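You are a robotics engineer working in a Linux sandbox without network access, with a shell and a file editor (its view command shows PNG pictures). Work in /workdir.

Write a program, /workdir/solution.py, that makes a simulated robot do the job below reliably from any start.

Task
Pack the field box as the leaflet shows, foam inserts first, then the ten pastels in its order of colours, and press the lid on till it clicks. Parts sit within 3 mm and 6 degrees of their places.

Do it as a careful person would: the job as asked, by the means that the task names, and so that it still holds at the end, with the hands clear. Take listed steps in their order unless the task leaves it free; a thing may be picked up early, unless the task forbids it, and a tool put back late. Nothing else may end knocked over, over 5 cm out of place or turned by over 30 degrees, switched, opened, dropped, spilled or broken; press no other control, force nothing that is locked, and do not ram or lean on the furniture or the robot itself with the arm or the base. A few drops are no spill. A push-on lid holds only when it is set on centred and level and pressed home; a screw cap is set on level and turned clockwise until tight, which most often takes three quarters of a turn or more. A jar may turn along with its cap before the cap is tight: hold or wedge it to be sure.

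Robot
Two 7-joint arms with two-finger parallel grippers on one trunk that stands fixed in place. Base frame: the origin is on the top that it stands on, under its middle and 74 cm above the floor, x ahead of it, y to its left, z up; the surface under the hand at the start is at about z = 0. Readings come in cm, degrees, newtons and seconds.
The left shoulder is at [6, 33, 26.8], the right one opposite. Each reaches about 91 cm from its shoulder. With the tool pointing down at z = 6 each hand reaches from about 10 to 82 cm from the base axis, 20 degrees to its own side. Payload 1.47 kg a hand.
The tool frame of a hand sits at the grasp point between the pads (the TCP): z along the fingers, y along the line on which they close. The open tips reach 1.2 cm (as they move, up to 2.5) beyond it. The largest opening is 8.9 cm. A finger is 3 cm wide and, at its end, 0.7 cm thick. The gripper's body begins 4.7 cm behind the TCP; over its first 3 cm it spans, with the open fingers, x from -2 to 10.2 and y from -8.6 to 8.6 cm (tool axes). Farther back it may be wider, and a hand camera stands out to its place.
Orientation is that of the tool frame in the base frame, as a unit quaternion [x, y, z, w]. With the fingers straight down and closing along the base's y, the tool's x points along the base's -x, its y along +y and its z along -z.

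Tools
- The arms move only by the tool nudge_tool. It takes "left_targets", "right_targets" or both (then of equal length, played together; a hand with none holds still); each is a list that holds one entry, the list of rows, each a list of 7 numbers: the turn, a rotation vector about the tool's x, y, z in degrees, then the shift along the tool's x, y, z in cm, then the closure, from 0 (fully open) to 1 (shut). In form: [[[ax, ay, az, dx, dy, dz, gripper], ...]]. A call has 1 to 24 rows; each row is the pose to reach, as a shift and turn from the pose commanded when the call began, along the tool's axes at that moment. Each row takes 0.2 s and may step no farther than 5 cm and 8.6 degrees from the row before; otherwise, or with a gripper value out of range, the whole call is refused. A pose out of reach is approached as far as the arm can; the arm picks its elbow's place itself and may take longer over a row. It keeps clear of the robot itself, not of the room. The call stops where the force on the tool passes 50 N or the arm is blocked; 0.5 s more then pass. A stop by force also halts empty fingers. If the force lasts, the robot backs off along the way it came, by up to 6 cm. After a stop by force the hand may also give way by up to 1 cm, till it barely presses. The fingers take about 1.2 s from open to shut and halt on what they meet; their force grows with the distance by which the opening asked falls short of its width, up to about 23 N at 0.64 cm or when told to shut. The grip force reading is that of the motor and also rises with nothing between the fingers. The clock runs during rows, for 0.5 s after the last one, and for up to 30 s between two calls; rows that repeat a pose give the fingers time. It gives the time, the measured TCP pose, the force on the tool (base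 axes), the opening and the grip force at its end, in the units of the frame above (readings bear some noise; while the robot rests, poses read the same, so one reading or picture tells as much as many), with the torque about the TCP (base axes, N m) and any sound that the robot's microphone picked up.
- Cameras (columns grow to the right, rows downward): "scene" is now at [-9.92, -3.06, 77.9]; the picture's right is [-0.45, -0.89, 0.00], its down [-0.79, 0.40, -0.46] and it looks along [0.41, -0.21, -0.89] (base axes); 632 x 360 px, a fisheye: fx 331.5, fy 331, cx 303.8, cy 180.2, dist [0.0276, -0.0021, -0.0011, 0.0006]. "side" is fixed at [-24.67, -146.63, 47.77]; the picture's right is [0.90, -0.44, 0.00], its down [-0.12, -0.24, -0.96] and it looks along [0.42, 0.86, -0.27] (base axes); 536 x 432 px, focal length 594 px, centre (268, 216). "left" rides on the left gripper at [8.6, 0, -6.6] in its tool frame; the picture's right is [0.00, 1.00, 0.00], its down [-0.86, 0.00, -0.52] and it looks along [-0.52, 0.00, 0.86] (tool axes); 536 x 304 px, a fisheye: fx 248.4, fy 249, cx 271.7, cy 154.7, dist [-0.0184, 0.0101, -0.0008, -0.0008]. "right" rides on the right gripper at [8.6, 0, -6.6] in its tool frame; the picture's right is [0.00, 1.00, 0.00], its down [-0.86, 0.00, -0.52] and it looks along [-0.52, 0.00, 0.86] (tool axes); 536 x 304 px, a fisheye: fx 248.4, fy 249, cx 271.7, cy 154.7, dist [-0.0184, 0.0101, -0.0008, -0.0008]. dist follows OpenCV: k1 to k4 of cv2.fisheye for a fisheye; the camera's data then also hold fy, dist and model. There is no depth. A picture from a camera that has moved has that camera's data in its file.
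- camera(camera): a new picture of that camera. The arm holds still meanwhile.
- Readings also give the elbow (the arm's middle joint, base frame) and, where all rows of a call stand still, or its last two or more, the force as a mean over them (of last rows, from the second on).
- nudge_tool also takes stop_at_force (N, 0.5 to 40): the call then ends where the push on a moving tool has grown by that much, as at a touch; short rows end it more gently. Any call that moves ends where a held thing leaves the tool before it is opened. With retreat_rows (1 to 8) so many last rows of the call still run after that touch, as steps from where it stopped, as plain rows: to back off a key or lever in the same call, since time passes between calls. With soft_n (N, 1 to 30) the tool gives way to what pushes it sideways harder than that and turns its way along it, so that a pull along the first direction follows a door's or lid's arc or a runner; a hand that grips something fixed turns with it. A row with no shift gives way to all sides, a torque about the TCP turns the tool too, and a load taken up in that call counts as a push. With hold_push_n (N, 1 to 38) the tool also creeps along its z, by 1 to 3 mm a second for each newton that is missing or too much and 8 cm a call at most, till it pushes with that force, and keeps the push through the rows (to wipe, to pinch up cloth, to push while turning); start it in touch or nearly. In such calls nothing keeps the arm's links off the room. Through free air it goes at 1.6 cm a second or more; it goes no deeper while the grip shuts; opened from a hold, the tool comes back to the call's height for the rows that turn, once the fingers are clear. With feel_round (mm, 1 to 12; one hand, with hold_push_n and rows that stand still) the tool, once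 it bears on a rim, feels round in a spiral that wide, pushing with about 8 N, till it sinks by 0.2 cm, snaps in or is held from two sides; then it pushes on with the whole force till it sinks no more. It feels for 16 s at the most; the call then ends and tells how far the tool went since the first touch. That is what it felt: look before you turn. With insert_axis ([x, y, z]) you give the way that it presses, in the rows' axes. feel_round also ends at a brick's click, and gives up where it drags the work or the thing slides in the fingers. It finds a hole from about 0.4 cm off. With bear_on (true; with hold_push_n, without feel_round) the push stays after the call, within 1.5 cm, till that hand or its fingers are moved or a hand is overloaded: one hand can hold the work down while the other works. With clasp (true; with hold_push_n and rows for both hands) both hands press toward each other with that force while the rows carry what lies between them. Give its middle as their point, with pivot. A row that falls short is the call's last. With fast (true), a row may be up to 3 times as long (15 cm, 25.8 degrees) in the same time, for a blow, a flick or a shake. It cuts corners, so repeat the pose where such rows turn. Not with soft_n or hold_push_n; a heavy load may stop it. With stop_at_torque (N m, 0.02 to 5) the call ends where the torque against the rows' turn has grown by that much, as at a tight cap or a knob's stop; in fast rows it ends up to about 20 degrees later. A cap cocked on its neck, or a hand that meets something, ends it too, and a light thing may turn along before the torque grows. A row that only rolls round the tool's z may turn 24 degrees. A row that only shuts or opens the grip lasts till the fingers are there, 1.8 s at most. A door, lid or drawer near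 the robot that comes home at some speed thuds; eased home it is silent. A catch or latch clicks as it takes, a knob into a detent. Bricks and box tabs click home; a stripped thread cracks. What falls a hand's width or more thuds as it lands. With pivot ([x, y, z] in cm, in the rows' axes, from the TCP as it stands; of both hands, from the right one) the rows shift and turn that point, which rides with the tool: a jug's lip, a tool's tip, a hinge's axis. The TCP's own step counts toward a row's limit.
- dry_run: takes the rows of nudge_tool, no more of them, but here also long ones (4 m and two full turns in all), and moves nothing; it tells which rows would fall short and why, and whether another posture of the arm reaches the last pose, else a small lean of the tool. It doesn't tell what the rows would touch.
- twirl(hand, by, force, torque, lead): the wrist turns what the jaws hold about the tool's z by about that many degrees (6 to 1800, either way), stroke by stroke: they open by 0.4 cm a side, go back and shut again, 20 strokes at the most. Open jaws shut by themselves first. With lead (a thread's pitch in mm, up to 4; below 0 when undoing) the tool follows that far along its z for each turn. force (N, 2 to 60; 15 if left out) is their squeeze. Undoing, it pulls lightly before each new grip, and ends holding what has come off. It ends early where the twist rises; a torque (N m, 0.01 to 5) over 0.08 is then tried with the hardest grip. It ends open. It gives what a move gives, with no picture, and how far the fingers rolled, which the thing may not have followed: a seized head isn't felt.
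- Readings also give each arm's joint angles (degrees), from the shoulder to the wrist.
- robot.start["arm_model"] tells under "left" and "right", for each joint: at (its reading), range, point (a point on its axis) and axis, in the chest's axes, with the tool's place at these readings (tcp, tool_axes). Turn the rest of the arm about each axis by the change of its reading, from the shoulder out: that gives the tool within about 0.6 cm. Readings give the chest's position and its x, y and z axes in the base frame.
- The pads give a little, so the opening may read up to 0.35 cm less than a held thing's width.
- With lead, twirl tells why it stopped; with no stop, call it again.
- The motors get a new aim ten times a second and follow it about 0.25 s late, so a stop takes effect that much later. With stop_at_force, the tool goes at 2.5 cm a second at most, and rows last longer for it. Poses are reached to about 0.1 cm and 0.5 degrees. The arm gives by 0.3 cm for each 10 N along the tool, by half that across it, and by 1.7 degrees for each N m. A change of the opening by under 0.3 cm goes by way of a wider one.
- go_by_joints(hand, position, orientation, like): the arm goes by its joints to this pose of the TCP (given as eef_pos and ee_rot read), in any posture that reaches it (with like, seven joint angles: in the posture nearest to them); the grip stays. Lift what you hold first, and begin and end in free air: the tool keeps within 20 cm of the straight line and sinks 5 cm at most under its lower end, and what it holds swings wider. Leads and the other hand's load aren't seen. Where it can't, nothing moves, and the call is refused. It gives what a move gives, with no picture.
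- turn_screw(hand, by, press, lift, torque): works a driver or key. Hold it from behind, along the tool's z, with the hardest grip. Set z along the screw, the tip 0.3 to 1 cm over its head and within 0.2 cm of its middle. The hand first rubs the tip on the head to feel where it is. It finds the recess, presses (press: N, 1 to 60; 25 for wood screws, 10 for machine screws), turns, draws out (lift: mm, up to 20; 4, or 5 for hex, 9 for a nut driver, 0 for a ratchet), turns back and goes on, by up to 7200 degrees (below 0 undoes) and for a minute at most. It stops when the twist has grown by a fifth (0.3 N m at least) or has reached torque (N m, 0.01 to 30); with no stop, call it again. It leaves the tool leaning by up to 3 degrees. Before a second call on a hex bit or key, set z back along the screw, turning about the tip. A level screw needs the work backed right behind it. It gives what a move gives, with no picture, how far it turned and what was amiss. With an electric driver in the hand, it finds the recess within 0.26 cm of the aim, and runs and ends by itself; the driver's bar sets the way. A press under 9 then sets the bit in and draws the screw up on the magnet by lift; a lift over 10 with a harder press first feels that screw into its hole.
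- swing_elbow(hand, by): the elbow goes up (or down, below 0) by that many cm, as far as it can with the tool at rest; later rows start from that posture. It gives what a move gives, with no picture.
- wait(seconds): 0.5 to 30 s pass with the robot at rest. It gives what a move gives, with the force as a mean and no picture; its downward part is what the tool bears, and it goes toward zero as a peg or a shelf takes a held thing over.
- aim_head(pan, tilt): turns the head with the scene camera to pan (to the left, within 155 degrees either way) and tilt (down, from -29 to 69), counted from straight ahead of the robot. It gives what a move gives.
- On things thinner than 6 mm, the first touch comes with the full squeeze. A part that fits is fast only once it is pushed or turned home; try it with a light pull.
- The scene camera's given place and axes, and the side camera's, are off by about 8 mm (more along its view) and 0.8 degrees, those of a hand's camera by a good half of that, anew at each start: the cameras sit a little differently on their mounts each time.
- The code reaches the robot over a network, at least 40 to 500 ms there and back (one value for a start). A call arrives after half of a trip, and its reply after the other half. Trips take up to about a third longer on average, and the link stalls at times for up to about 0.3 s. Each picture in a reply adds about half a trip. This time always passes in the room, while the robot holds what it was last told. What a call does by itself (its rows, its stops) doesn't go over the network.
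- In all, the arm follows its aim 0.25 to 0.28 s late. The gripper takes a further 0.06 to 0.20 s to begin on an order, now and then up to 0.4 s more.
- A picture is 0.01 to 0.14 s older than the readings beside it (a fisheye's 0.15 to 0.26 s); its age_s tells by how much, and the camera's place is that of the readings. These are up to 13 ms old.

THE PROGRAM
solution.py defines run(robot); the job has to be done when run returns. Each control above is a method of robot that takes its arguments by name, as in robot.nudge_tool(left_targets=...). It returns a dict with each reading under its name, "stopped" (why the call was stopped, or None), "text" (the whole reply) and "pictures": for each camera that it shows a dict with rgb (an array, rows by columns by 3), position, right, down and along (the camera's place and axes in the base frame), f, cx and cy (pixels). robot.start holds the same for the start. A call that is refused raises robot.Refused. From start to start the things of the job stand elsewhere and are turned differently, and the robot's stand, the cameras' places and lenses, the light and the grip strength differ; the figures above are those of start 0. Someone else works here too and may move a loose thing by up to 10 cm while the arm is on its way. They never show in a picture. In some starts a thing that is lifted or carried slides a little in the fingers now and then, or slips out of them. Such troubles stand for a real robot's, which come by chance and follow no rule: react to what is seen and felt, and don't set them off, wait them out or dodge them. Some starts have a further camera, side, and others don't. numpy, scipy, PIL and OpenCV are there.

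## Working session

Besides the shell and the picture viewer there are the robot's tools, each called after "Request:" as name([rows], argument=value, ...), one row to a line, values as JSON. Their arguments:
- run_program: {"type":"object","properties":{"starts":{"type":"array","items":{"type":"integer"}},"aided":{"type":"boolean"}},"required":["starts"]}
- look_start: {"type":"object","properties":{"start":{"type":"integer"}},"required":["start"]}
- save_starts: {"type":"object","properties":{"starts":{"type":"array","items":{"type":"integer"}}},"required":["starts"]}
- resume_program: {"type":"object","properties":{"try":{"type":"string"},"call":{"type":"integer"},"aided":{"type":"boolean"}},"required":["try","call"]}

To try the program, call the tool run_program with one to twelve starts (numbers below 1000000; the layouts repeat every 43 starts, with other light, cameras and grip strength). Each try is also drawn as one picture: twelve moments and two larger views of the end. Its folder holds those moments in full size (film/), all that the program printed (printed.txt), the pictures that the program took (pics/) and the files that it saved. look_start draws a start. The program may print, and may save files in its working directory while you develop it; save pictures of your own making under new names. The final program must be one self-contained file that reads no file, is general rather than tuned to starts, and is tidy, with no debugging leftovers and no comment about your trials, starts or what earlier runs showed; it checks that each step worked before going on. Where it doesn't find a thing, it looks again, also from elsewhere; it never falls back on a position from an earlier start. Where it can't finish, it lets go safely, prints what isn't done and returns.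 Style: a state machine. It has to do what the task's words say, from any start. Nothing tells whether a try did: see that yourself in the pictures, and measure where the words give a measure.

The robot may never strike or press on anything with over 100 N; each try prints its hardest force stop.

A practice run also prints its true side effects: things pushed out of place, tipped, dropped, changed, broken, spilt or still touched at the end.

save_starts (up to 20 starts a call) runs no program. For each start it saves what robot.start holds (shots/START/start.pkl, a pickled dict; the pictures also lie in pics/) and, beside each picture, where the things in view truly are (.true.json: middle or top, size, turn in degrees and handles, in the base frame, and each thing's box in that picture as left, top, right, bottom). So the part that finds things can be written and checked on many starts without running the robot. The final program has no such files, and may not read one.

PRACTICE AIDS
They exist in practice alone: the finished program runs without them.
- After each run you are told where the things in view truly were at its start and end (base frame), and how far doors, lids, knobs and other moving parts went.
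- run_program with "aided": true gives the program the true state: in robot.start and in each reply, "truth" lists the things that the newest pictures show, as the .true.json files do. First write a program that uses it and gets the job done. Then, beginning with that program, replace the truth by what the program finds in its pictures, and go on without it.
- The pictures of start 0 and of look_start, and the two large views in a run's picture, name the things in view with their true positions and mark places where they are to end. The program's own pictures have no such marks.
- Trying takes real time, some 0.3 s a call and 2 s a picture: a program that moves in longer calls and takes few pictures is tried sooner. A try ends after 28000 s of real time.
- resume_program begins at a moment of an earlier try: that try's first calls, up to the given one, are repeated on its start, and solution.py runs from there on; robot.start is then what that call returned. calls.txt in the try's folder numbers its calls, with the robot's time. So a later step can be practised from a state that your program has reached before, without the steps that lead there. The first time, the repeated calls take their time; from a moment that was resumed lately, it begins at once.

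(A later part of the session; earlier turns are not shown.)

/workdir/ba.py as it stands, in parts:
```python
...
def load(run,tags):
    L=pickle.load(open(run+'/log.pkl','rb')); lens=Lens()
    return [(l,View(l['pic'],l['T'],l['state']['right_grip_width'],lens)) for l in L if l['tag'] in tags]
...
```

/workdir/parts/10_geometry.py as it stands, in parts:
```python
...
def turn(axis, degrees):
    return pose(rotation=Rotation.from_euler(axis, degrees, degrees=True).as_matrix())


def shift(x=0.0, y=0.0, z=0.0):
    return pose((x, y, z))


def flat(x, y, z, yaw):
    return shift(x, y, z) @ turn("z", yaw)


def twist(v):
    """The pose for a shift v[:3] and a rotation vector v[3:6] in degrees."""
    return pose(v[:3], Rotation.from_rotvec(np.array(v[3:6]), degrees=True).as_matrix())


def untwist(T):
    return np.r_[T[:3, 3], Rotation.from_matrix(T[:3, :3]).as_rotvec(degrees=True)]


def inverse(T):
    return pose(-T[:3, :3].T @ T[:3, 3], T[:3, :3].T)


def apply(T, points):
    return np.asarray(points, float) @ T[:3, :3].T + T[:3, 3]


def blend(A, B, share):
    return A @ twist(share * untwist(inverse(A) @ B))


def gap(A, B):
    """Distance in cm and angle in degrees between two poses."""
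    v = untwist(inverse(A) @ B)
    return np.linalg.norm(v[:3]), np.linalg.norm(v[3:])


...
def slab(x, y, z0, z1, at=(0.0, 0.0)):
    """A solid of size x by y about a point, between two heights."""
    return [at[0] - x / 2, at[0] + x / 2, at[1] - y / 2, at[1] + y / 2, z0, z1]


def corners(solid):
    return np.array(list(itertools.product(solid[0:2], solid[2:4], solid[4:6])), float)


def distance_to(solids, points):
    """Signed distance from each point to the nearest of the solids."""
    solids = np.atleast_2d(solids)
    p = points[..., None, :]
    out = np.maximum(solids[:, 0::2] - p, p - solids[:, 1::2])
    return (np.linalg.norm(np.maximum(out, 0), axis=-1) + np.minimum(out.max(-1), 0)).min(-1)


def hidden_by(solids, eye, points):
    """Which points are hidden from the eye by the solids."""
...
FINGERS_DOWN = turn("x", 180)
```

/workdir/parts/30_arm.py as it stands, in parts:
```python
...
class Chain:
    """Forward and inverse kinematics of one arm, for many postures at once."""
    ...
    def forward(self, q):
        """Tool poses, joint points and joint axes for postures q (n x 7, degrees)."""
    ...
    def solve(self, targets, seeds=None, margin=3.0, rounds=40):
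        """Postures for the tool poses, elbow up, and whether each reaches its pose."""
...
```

```bash
cd /workdir && cat > parts/20_vision.py <<'E'

# ---------------------------------------------------------------------------
# Pictures, and fitting the edges of a known shape to them
# ---------------------------------------------------------------------------

def tip_reach(opening):
    """How far the finger tips stand beyond the TCP: the fingers swing on 5.5 cm links."""
    return np.sqrt(5.5 ** 2 - (opening / 2 - 0.9) ** 2) - 2.98


def finger_solids(opening, margin=0.0):
    """The fingers and their links, in the tool frame."""
    tip, half = tip_reach(opening), opening / 2
    pieces = [(1.5, half, half + 0.75, tip - 1.4, tip),
              (1.5, half, half + 1.3, tip - 3.8, tip - 1.4),
              (1.3, half + 0.3, half + 2.8, tip - 6.0, tip - 3.6),
              (1.3, 0.0, half + 4.2, -8.0, tip - 5.2)]
    solids = np.array([[-x, x, *sorted((side * y0, side * y1)), z0, z1]
                       for x, y0, y1, z0, z1 in pieces for side in (1, -1)])
    return solids + margin * np.array([-1, 1] * 3)


class Lens:
    """The hand camera: its given data, and what they are off by (shift, turn, focal length, centre)."""

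    SPREAD = np.array([0.4, 0.4, 0.7, 0.6, 0.6, 0.6, 0.005, 1.5, 1.5])

    def __init__(self, picture, tool):
        axes = Rotation.from_matrix(np.array([picture["right"], picture["down"], picture["along"]]).T)
        self.mount = inverse(tool) @ pose(picture["position"], axes.as_matrix())
        self.focal = np.array([picture["f"], picture.get("fy", picture["f"])])
        self.centre = np.array([picture["cx"], picture["cy"]])
        self.error = np.zeros(9)
        self.angles = np.linspace(0, 1.45, 1000)
        if picture.get("model") == "fisheye":
            self.radii = self.angles * np.polyval(np.r_[picture["dist"][::-1], 1], self.angles ** 2)
        else:
            self.radii = np.tan(self.angles)


class View:
    """One picture of the hand camera, with the hand's pose and opening when it was taken."""

    def __init__(self, rgb, tool, opening, lens):
        self.rgb = cv2.GaussianBlur(rgb.astype(np.float32), (0, 0), 0.6)
        self.tool, self.opening, self.lens = tool, opening, lens

    def camera(self, error=None):
        return self.tool @ self.lens.mount @ twist(self.lens.error if error is None else error)

    @property
    def eye(self):
        return self.camera()[:3, 3]

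    def project(self, points, error=None):
        lens = self.lens
        error = lens.error if error is None else error
        q = apply(inverse(self.camera(error)), points)
        off_axis = np.maximum(np.hypot(q[..., 0], q[..., 1]), 1e-9)
        radius = np.interp(np.arctan2(off_axis, q[..., 2]), lens.angles, lens.radii)
        return q[..., :2] * (radius / off_axis)[..., None] * lens.focal * (1 + error[6]) + lens.centre + error[7:9]

    def rays(self, uv):
        lens = self.lens
        xy = (np.asarray(uv, float) - lens.centre - lens.error[7:9]) / (lens.focal * (1 + lens.error[6]))
        radius = np.maximum(np.linalg.norm(xy, axis=-1, keepdims=True), 1e-9)
        angle = np.interp(radius, lens.radii, lens.angles)
        return np.concatenate([xy / radius * np.sin(angle), np.cos(angle)], -1) @ self.camera()[:3, :3].T

    def on_plane(self, uv, z):
        rays, eye = self.rays(uv), self.eye
        return eye + rays * (z - eye[2]) / np.minimum(rays[..., 2:], -1e-3)

    def sees(self, points, border=4.0):
        """Which points lie in the picture and are not behind the fingers."""
        points = np.asarray(points, float)
        uv = self.project(points)
        height, width = self.rgb.shape[:2]
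        inside = ((uv > border) & (uv < [width - 1 - border, height - 1 - border])).all(-1)
        inside &= np.linalg.norm((uv - self.lens.centre) / self.lens.focal, axis=-1) < 1.02
        to_tool = inverse(self.tool)
        fingers = finger_solids(self.opening, 0.15)
        inside[inside] = ~hidden_by(fingers, apply(to_tool, self.eye), apply(to_tool, points[inside]))
        return inside

    def sample(self, uv):
        """Colours at sub-pixel places."""
        where = [uv[..., 1], uv[..., 0]]
        return np.stack([ndimage.map_coordinates(self.rgb[..., c], where, order=1, mode="nearest")
                         for c in range(3)], -1)

    def colours(self, points):
        return self.sample(self.project(points))


class Shape:
    """A body made of solids, with points along its outer edges and the two faces that meet there."""

    def __init__(self, solids, spacing, top_only=False, clear=False):
        self.solids = np.array(solids, float)
        self.top_only, self.clear = top_only, clear
        rows = []
        for solid, along in itertools.product(self.solids, range(3)):
            low, size = solid[0::2], solid[1::2] - solid[0::2]
            count = int((size[along] - 0.3) / spacing) + 1
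            i, j = (along + 1) % 3, (along + 2) % 3
            for a, b in itertools.product((0, 1), repeat=2):
                points = np.tile(low + size / 2, (count, 1))
                points[:, along] += (np.arange(count) - (count - 1) / 2) * spacing
                points[:, i], points[:, j] = low[i] + a * size[i], low[j] + b * size[j]
                upper, lower = sorted([np.eye(3)[i] * (2 * a - 1), np.eye(3)[j] * (2 * b - 1)], key=lambda n: -n[2])
                free = np.all([distance_to(self.solids, points + 0.02 * d) > 0
                               for d in (upper - lower, lower - upper, upper + lower)], 0)
                widths = abs(size @ lower), min(abs(size @ upper), 1.2)
                rows += [np.r_[p, np.eye(3)[along], upper, lower, widths] for p in points[free]]
        rows = np.array(rows)
        self.points, self.along, self.upper, self.lower, self.widths = np.split(rows, [3, 6, 9, 12], axis=1)
        self.hull = np.c_[self.solids[:, 0::2].min(0), self.solids[:, 1::2].max(0)].ravel()


def find_edges(view, shape, T, reach, covers):
    """Looks across each visible edge of the shape at pose T, up to reach pixels, for a step in colour.

    Returns the edge points found, their normals and places in the picture, and how many were looked for."""
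    eye = apply(inverse(T), view.eye)
    distance = np.linalg.norm(eye - shape.points, axis=1, keepdims=True)
    ray = (eye - shape.points) / distance
    facing = np.c_[(ray * shape.upper).sum(1), (ray * shape.lower).sum(1)]
    face_pixels = shape.widths * facing / distance * view.lens.focal[0]
    outward = shape.upper + shape.lower
    crease, top = (facing > 0).all(1), shape.upper[:, 2] > 0.5
    outline = ~crease & ~hidden_by(shape.solids, eye, shape.points + 0.12 * outward - 5 * ray)
    keep = (facing > 0.05).any(1) & ~((face_pixels > 0) & (face_pixels < 2.5)).any(1)
    keep &= (crease | outline) & top if shape.top_only else (crease & top) | outline
    keep &= ~hidden_by(shape.solids, eye, shape.points + 0.01 * outward)
    world = apply(T, shape.points + 0.01 * outward)
    keep[keep] = view.sees(world[keep])
    for place, solids in covers:
        keep[keep] = ~hidden_by(solids, apply(inverse(place), view.eye), apply(inverse(place), world[keep]))
    points, crease = shape.points[keep], crease[keep]
    if not len(points):
        return points, np.zeros((0, 2)), np.zeros((0, 2)), 0

    uv = view.project(apply(T, points))
    tangent = view.project(apply(T, points + 0.1 * shape.along[keep])) - uv
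    tangent /= np.linalg.norm(tangent, axis=1, keepdims=True) + 1e-9
    normal = np.c_[-tangent[:, 1], tangent[:, 0]]
    off_face = np.where(facing[keep, :1] > 0, shape.lower[keep], shape.upper[keep])
    normal *= np.sign(((view.project(apply(T, points + 0.1 * off_face)) - uv) * normal).sum(1))[:, None]

    offsets = np.arange(-reach - 1, reach + 1.01, 0.5)
    line = uv[:, None] + offsets[:, None] * normal[:, None]
    profile = np.mean([view.sample(line + k * tangent[:, None]) for k in (-1.5, 0, 1.5)], 0)
    slope, offsets = profile[:, 2:] - profile[:, :-2], offsets[1:-1]
    strength = np.linalg.norm(slope, axis=2)
    if not shape.clear:
        strength[crease] = np.maximum(-slope[crease].sum(2) / np.sqrt(3), 0)
    peak = (strength[:, 1:-1] >= strength[:, :-2]) & (strength[:, 1:-1] > strength[:, 2:])
    score = strength[:, 1:-1] * peak * np.exp(-0.5 * (offsets[1:-1] / (0.8 * reach)) ** 2)
    best, each = score.argmax(1) + 1, np.arange(len(points))
    before, at, after = (strength[each, best + k] for k in (-1, 0, 1))
    offset = offsets[best] + 0.25 * (before - after) / np.minimum(before - 2 * at + after, -1e-6)
    found = (score.max(1) > 0) & (at > 1.5 + (0.02 if shape.clear else 0.06) * profile.mean((1, 2)))
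    return points[found], normal[found], (uv + offset[:, None] * normal)[found], len(points)


def fit(shapes, views, T, spread, reaches, covers=(), calibrate=False):
    """Moves the pose T, within its spread, till the shapes' edges lie on those of the pictures.

    With calibrate, the camera's error is found too. Returns the pose and the share of edges that match."""
    lens = views[0].lens
    x, centre = np.r_[np.zeros(6), lens.error], np.zeros(15)
    count = 15 if calibrate else 6
    prior = 1 / np.r_[spread, Lens.SPREAD][:count] ** 2

    def misses(x):
        placed = T @ twist(x)
        return np.concatenate([((view.project(apply(placed, points), x[6:]) - uv) * normal).sum(1)
                               for view, (points, normal, uv, _) in edges])

    for reach in reaches:
        edges = [(view, find_edges(view, shape, T @ twist(x), reach, covers)) for view in views for shape in shapes]
        miss = misses(x)
        J = np.stack([(misses(x + step) - miss) / 1e-3 for step in 1e-3 * np.eye(15)[:count]], 1)
        change = np.zeros(count)
        for scale in (0.7, 0.4, 0.3):
            weight = (1 + ((miss + J @ change) / (scale * reach)) ** 2) ** -2 / max(1.0, reach / 2) ** 2
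            change = -np.linalg.solve(J.T @ (J * weight[:, None]) + np.diag(prior),
                                      J.T @ (weight * miss) + prior * (x - centre)[:count])
        x[:count] += change
        lens.error = x[6:].copy()
    sought = sum(edge[3] for _, edge in edges)
    return T @ twist(x), (np.abs(misses(x)) < 0.8).sum() / max(sought, 12)


FINE = (3, 2, 1.5, 1.5)
MEDIUM = (7, 5, 4) + FINE
COARSE = (14, 12, 10) + MEDIUM
E
cat > parts/25_things.py <<'E'

# ---------------------------------------------------------------------------
# The things of the job. The box frame lies on the table under the box's middle,
# x toward the leaflet and y to the left; the parts' frames match it when packed.
# ---------------------------------------------------------------------------

COLOUR_ROWS = (("pink", "red", "orange", "yellow", "brown"),     # the leaflet's back row, left to right
               ("green", "teal", "blue", "purple", "white"))     # its front row
ROW_X = (3.2, -3.2)
SLOT_Y = (7.2, 3.6, 0.0, -3.6, -7.2)
BOARD_TOP, BOX_FLOOR, BOX_LEDGE, BOX_RIM = 1.0, 1.6, 2.15, 3.2
SLOT_DEPTH = 0.8


def frame(outer, inner, z0, z1):
    """Four walls between an outer and an inner rectangle."""
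    (X, Y), (x, y) = np.array(outer) / 2, np.array(inner) / 2
    return [[-X, -x, -Y, Y, z0, z1], [x, X, -Y, Y, z0, z1], [-x, x, -Y, -y, z0, z1], [-x, x, y, Y, z0, z1]]


def insert_solids():
    ends = [-9.3] + sorted(y + side for y in SLOT_Y for side in (-1, 1)) + [9.3]
    ribs = [[-2.4, 2.4, a, b, -0.8, 0.8] for a, b in zip(ends[0::2], ends[1::2])]
    return [slab(5.6, 18.6, -0.8, 0.8 - SLOT_DEPTH)] + frame((5.6, 18.6), (4.8, 0), -0.8, 0.8)[:2] + ribs


BOX = Shape([slab(15.3, 21.9, BOARD_TOP, BOX_FLOOR), slab(0.6, 18.8, BOX_FLOOR, BOX_RIM)]
            + frame((15.3, 21.9), (12.2, 18.8), BOARD_TOP, BOX_LEDGE)
            + frame((13.8, 20.4), (12.2, 18.8), BOX_FLOOR, BOX_RIM), 0.6, top_only=True)
INSERT = Shape(insert_solids(), 0.4)
PASTEL = Shape([slab(4.6, 1.8, -0.9, 0.9)], 0.2)
LID_TRAY = Shape([slab(14.8, 21.4, 0, 2.6)], 0.4, top_only=True, clear=True)
LID_HANDLE = Shape([slab(1.4, 10, 4.2, 5.3)] + [slab(1.4, 1.6, 2.6, 4.2, (0, y)) for y in (4.2, -4.2)], 0.25)
BOARD = Shape([slab(30, 76, 0, BOARD_TOP)], 1.0, top_only=True)
LEAFLET = Shape([[0, 0.3, -21, 21, 0, 30.6]], 1.0)
LEAFLET_LEAN = 30.0


class Part:
    """A loose thing to be packed, and what is known of its pose."""

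    def __init__(self, kind, name, shapes, place):
        self.kind, self.name, self.shapes, self.place = kind, name, shapes, place
        self.solids = np.vstack([shape.solids for shape in shapes])
        self.pose = None
        self.packed = False
        self.attempts = 0
        self.bad_grasps = set()


def packing_list():
    """The parts in the leaflet's order, each with its place in the box frame."""
    parts = [Part("insert", f"{row} foam insert", [INSERT], shift(x, 0, BOX_FLOOR + 0.8))
             for row, x in zip(("back", "front"), ROW_X)]
    for x, colours in zip(ROW_X, COLOUR_ROWS):
        parts += [Part("pastel", colour, [PASTEL], shift(x, y, BOX_RIM - SLOT_DEPTH + 0.9))
                  for y, colour in zip(SLOT_Y, colours)]
    return parts + [Part("lid", "lid", [LID_HANDLE, LID_TRAY], shift(0, 0, BOX_LEDGE))]


class Grasp:
    """A way to hold a part: the tool's pose in the part's frame.

    A part can be packed straight from a direct grasp; from any other it is set down and taken anew."""

    def __init__(self, tip, yaw, pitch, width, opening, direct, cost, roll=0.0):
        self.tool = (shift(*tip) @ turn("z", yaw) @ FINGERS_DOWN @ turn("x", roll) @ turn("y", pitch)
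                     @ shift(z=-tip_reach(width)))
        self.width, self.opening, self.direct, self.cost = width, opening, direct, cost


def grasps_for(kind):
    def dip(pitch):
        return 1.5 * abs(np.sin(np.radians(pitch)))

    def along(yaw, distance):
        return distance * np.cos(np.radians(yaw)), distance * np.sin(np.radians(yaw))

    grasps = []
    if kind == "pastel":
        for yaw, pitch, room in itertools.product((0, 180, 90, 270), range(-60, 61, 15), (1.6, 0.8)):
            across = yaw % 180 == 0
            width, direct = (1.8 if across else 4.6), abs(pitch) <= 15
            height = -0.9 + (0.65 if direct else 0.3) + dip(pitch)
            cost = abs(pitch) / 15 + (0 if across else 1.5) + (1.6 - room) * 2
            for slide, skew, roll in [(0, 0, 0), (1.2, 0, 0), (-1.2, 0, 0)] + [
                    (slide, skew, roll) for slide in (0, 1.2, -1.2) for skew, roll in ((20, 0), (-20, 0))
                    if not direct and across and room > 1]:
                grasps.append(Grasp((*along(yaw, slide + np.sign(pitch) * (0 if direct else 0.6)), height),
                                    yaw + skew, pitch, width, width + room + abs(skew) * 0.07, direct,
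                                    cost + abs(slide) * (1.5 if across else 3) + abs(skew) / 5, roll))
    elif kind == "insert":
        for yaw, pitch, y in itertools.product((0, 180), (0, 12, -12), (0, 3.6, -3.6)):
            grasps.append(Grasp((0, y, 0.8 - SLOT_DEPTH + 0.12 + dip(pitch)), yaw, pitch, 5.2, 6.3, True,
                                abs(pitch) / 4 + abs(y)))
        for yaw, pitch, y in itertools.product((90, 270), range(-45, 46, 15), (0, 3.6, -3.6, 7.2, -7.2)):
            grasps.append(Grasp((0, y, -0.45 + dip(pitch)), yaw, pitch, 5.6, 7.2, False, abs(pitch) / 15 + abs(y) / 2))
    else:
        for yaw, pitch in itertools.product((90, 270), (0, 15, -15, 30, -30)):
            grasps.append(Grasp((0, 0, 3.2 + dip(pitch)), yaw, pitch, 1.4, 4.0, True, abs(pitch) / 10))
    return grasps
E
cat > parts/35_hand.py <<'E'

def hand_spheres(opening):
    """Points and radii that cover the gripper and its camera, in the tool frame."""
    fingers = [np.array(list(itertools.product(np.linspace(s[0], s[1], 4), s[2:4], np.linspace(s[4], s[5], 2))))
               for s in finger_solids(opening)[:6]]
    fingers = np.vstack(fingers)
    knuckle = opening / 2 + 2.4
    body = np.array([[0, knuckle, -5.5, 2.0], [0, -knuckle, -5.5, 2.0], [0, 2.5, -7.5, 2.8], [0, -2.5, -7.5, 2.8],
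                     [0, 0, -11.5, 5.0], [0, 0, -17, 5.0], [8, 0, -7.4, 2.9], [5, 0, -10, 3.0]])
    return np.vstack([fingers, body[:, :3]]), np.r_[np.zeros(len(fingers)), body[:, 3]]


class Hand:
    """Moves one arm and keeps its latest readings."""

    WIDEST = 8.9

    def __init__(self, robot, side):
        self.robot, self.side = robot, side
        self.chain = Chain(robot.start, side)
        self.reply = robot.start
        self.aim = self.pose
        self.closure = 1 - self.opening / self.WIDEST
        self.lens = Lens(robot.start["pictures"][side], self.pose)

    def read(self, name):
        return self.reply[f"{self.side}_{name}"]

    @property
    def pose(self):
        return pose(self.read("eef_pos"), Rotation.from_quat(self.read("ee_rot")).as_matrix())

    @property
    def joints(self):
        return np.array(self.read("joint angles"), float)

    @property
    def opening(self):
        return float(self.read("grip_width"))

    def rows(self, poses):
        closure = float(np.clip(self.closure, 0, 1))
        steps = [untwist(inverse(self.aim) @ T) for T in poses]
        return {f"{self.side}_targets": [[[*map(float, v[3:]), *map(float, v[:3]), closure] for v in steps]]}

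    def follow(self, waypoints, step=4.0, hold=0, **options):
        """Moves in straight lines through the waypoints. Returns why it was stopped, or None."""
        poses, last = [], self.aim
        for T in waypoints:
            distance, angle = gap(last, T)
            count = int(max(1, np.ceil(distance / step), np.ceil(angle / 7.5)))
            poses += [blend(last, T, k / count) for k in range(1, count + 1)]
            last = T
        poses += [last] * hold
        for first in range(0, len(poses), 24):
            batch = poses[first:first + 24]
            self.reply = self.robot.nudge_tool(**self.rows(batch), **options)
            distance, angle = gap(batch[-1], self.pose)
            stopped = self.reply["stopped"] or ("fell short" if distance > 1.5 or angle > 6 else None)
            self.aim = self.pose if stopped or options.get("hold_push_n") else batch[-1]
            if stopped:
                return stopped
        return None

    def move(self, T, **options):
        """A move through free air; what the arm is off by afterwards goes into the next move."""
        stopped = self.follow([T], **options)
        self.aim = blend(self.aim, self.pose, 0.4)
        return stopped

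    def touch(self, T, force, step=0.4):
        """Moves slowly toward T and tells whether something was met on the way."""
        return self.follow([T], step=step, stop_at_force=force) is not None

    def reaches(self, T):
        return not any("short" in key for key in self.robot.dry_run(**self.rows([T])))

    def open_to(self, opening):
        self.closure = 1 - opening / self.WIDEST
        self.follow([self.aim], hold=1)

    def go_by_joints(self, T, joints):
        try:
            self.reply = self.robot.go_by_joints(
                hand=self.side, position=T[:3, 3].tolist(), like=[float(q) for q in joints],
                orientation=Rotation.from_matrix(T[:3, :3]).as_quat().tolist())
        except self.robot.Refused:
            return False
        self.aim = self.pose
        return not self.reply["stopped"]

    def look(self):
        self.reply = self.robot.wait(seconds=0.5)
        picture = self.robot.camera(camera=self.side)["pictures"][self.side]
        return View(picture["rgb"], self.pose, self.opening, self.lens)
E
cat > parts/40_room.py <<'E'

# ---------------------------------------------------------------------------
# Keeping clear: what stands where, and ways through it
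# ---------------------------------------------------------------------------

class Room:
    """The table and what is known to stand on it."""

    TABLE = [[-200, 200, -200, 200, -50, 0]]
    HEAD_POST = [[-9, 7, -6, 6, 0, 11], [-20, 3, -3, 3, 0, 80]]
    ARM_BASE = [slab(13, 6, 0, 1.5), slab(6, 13, 0, 1.5), slab(10.4, 10.4, 0, 1.5), slab(9, 9, 0, 33)]
    LEAFLET_AND_STAND = [[0, 14, -21, 21, -8, 30.6]]
    RAILS = [slab(18, 0.8, 0, 1.8, (5.5, y)) for y in (19.5, 31.5)]

    def __init__(self, shoulders):
        self.bases = [shift(p[0], p[1]) for p in shoulders]
        self.box = self.board = self.leaflet = None
        self.parts = packing_list()

    def obstacles(self, but=()):
        things = [(pose(), self.TABLE + self.HEAD_POST)] + [(T, self.ARM_BASE) for T in self.bases]
        if self.box is not None:
            things.append((self.box, BOX.solids))
        if self.board is not None:
            things.append((self.board, [BOARD.hull] + self.RAILS))
        if self.leaflet is not None:
            things.append((self.leaflet, self.LEAFLET_AND_STAND))
        return things + self.covers(but)

    def covers(self, but=()):
        return [(part.pose, part.solids) for part in self.parts if part.pose is not None and part not in but]

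    def clearance(self, points, radii=0.0, but=(), far=6.0):
        """The least distance of each set of spheres (n x m x 3) from the obstacles, up to far."""
        least = np.full(points.shape[:-1], far + np.max(radii))
        for T, solids in self.obstacles(but):
            solids = np.array(solids, float)
            local = apply(inverse(T), points)
            near = ((local > solids[:, 0::2].min(0) - least[..., None])
                    & (local < solids[:, 1::2].max(0) + least[..., None])).all(-1)
            least[near] = np.minimum(least[near], distance_to(solids, local[near]))
        return np.minimum((least - radii).min(-1), far)

    def hand_clearance(self, tools, opening, but=(), load=None):
        """The clearance of the gripper, and of the points of its load, at each tool pose."""
        points, radii = hand_spheres(opening)
        if load is not None:
            points, radii = np.vstack([points, load]), np.r_[radii, np.zeros(len(load))]
        tools = np.array(tools)
        return self.clearance(np.einsum("nij,mj->nmi", tools[:, :3, :3], points) + tools[:, None, :3, 3], radii, but)

    def arm_clearance(self, chain, joints):
        """The clearance of the forearm and the wrist in each posture."""
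        _, points, _ = chain.forward(joints)
        elbow, wrist, flange = points[:, 3], points[:, 4], points[:, 6]
        spheres = [elbow + share * (wrist - elbow) for share in np.linspace(0, 1, 7)] + [flange]
        return self.clearance(np.stack(spheres, 1), 5.5)

    def height_under(self, T, hull):
        """The level of the flat ground under a part at pose T, or None where that ground is not flat."""
        local = apply(inverse(self.board) @ T, corners(hull))
        inside = np.minimum(BOARD.hull[1] - np.abs(local[:, 0]), BOARD.hull[3] - np.abs(local[:, 1]))
        return BOARD_TOP if inside.min() > 0.5 else None


def plan_way(room, hand, goal, joints, load=None, but=(), margin=1.2):
    """Waypoints to the goal that follow the joints' own way, as low as keeps everything clear."""
    start, chain = hand.aim, hand.chain
    count = int(max(2, np.abs(joints - hand.joints).max() / 6, gap(start, goal)[0] / 3, gap(start, goal)[1] / 6)) + 1
    shares = np.linspace(0, 1, count + 1)
    seeds = hand.joints + shares[:, None] * (joints - hand.joints)
    way = chain.forward(seeds)[0]
    way[0], way[-1] = start, goal
    level = start[2, 3] + shares * (goal[2, 3] - start[2, 3])
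    opening = max(hand.opening, hand.WIDEST * (1 - hand.closure)) if load is None else hand.opening
    needed = min(margin, room.hand_clearance([start, goal], opening, but, load).min() - 0.1)
    for floor in (0, 9, 11, 14, 18, 23, 29, 36):
        raised = way.copy()
        raised[:, 2, 3] = np.maximum(level, floor)
        postures, reached = chain.solve(raised, seeds, margin=0.5, rounds=15)
        poses = [blend(start, raised[0], 0.5), *raised, blend(raised[-1], goal, 0.5)]
        if (reached[1:-1].all() and room.hand_clearance(poses, opening, but, load).min() >= needed
                and room.arm_clearance(chain, postures[1:-1]).min() > 0.5):
            return [T for T in raised if gap(T, start)[0] + gap(T, start)[1] > 0.01] + [goal]
    return None
E
cat > ba3.py <<'E'
# loads the parts as a library
import pickle,time,glob
for f in sorted(glob.glob('/workdir/parts/[0-4]*.py')): exec(compile(open(f).read(),f,'exec'))
np.set_printoptions(precision=2,suppress=True,linewidth=170)
def views_of(run,tags):
    L=pickle.load(open(run+'/log.pkl','rb')); lens=Lens(L[0]['pic'],L[0]['T'])
    return [(l,View(l['pic']['rgb'],l['T'],l['state']['right_grip_width'],lens)) for l in L if l['tag'] in tags]
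def overlay(v,items,s=2,gain=1.,reach=1.5,covers=()):
    im=cv2.resize(np.clip(v.rgb[...,::-1]*gain,0,255).astype(np.uint8),None,fx=s,fy=s,interpolation=cv2.INTER_CUBIC)
    for shape,T in items:
        eye=apply(inverse(T),v.eye); vis=~hidden_by(shape.solids,eye,shape.points+0.01*(shape.upper+shape.lower))
        for p in v.project(apply(T,shape.points[vis])): cv2.circle(im,tuple(((p+.5)*s-.5).round().astype(int).tolist()),1,(255,0,255),-1)
        P,n,uv,_=find_edges(v,shape,T,reach,covers)
        if len(P):
            r=((v.project(apply(T,P))-uv)*n).sum(1)
            for p,e in zip(uv,r): cv2.circle(im,tuple(((p+.5)*s-.5).round().astype(int).tolist()),1,(0,255,0) if abs(e)<.8 else (0,0,255),-1)
    return im
E
python3 - <<'E'
from ba3 import *
for run in('runs/006_start5','runs/006_start9'):
    D=views_of(run,('box','lid','over')); tr=D[0][0]['truth']; g=lambda n:[t for t in tr if n in t['name']][0]
    b=g('field box'); V=[v for l,v in D if l['tag']=='box']; T0=flat(*b['centre'][:2],0,b['yaw']+90)
    for sub in (range(11),[0,1,2,4],[0,1,2,4,5],[0,1,2,3,5,9]):
        V[0].lens.error[:]=0
        t=time.time(); T,q=fit([BOX],[V[i] for i in sub],T0@twist([.4,-.4,0,0,0,2]),[2,2,.03,.05,.05,4],COARSE+FINE,calibrate=True)
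        print(round(time.time()-t,1),untwist(inverse(T0)@T),q.round(2),V[0].lens.error,(V[0].lens.mount@twist(V[0].lens.error))[:3,3], V[0].project(apply(V[0].tool,[[0,0,2.],[2.3,0,3]])).ravel())
    l=g('lid'); T0=flat(*l['centre'][:2],1.8,l['yaw']+90); VL=[v for l,v in D if l['tag']=='lid']
    for sh in([LID_HANDLE],[LID_TRAY],[LID_HANDLE,LID_TRAY]):
        T,q=fit(sh,VL,T0,[1,1,1,5,5,5],MEDIUM); print('lid',untwist(inverse(T0)@T),q)
    l=g('leaflet'); T0=flat(*l['centre'][:2],0,l['yaw']+90)@shift(-9.65)@turn('y',30)
    T,q=fit([LEAFLET],[v for l,v in D if l['tag']=='over']+[V[9],V[0],V[3],V[4]],T0,[2,2,.5,.1,8,5],COARSE); print('leaf',untwist(inverse(T0)@T),q)
    l=g('board'); TB=flat(*l['centre'][:2],0,l['yaw']+90)
v=D[0][1]
cv2.imwrite('v/a.png',overlay(v,[(LEAFLET,T),(BOARD,TB),(Shape(Room.RAILS,1.),TB),(Shape(Room.HEAD_POST,1.),pose()),(Shape(Room.ARM_BASE,1.),shift(6,-33))],2.5))
E
```

```text
3.2 [-0.02 -0.01 -0.02 -0.03 -0.02  0.26] 0.95 [ 0.05 -0.02  1.23  0.09  0.22 -0.2  -0.   -0.35  0.45] [ 8.1   0.2  -5.56] [265.79 224.24 265.6  168.54]
1.1 [-0.03 -0.01 -0.   -0.01  0.    0.3 ] 0.94 [ 0.08  0.04  1.2   0.2   0.16 -0.22 -0.   -0.31  0.45] [ 8.06  0.23 -5.61] [265.5  223.31 265.31 167.56]
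1.4 [-0.03 -0.01 -0.01 -0.01 -0.01  0.42] 0.94 [ 0.04  0.    1.22  0.08  0.22 -0.36 -0.   -0.47  0.61] [ 8.08  0.19 -5.57] [265.87 223.8  265.86 168.06]
1.8 [-0.02 -0.01 -0.   -0.01 -0.02  0.31] 0.95 [ 0.    0.    1.22  0.12  0.24 -0.24 -0.   -0.68  0.51] [ 8.08  0.15 -5.57] [266.44 223.84 266.36 168.12]
lid [ 0.15  0.02 -0.12 -0.05 -1.83  0.22] 0.670150987224158
lid [-0.04 -0.   -0.04 -0.05  0.1   0.26] 0.7616707616707616
lid [-0.04  0.   -0.07 -0.1   0.2   0.31] 0.7100283822138127
leaf [-0.12  0.01  0.51 -0.01 -0.15  0.67] 0.8658892128279884Traceback (most recent call last):
  File "<stdin>", line 14, in <module>
  File "<stdin>", line 3, in <lambda>
IndexError: list index out of range
```

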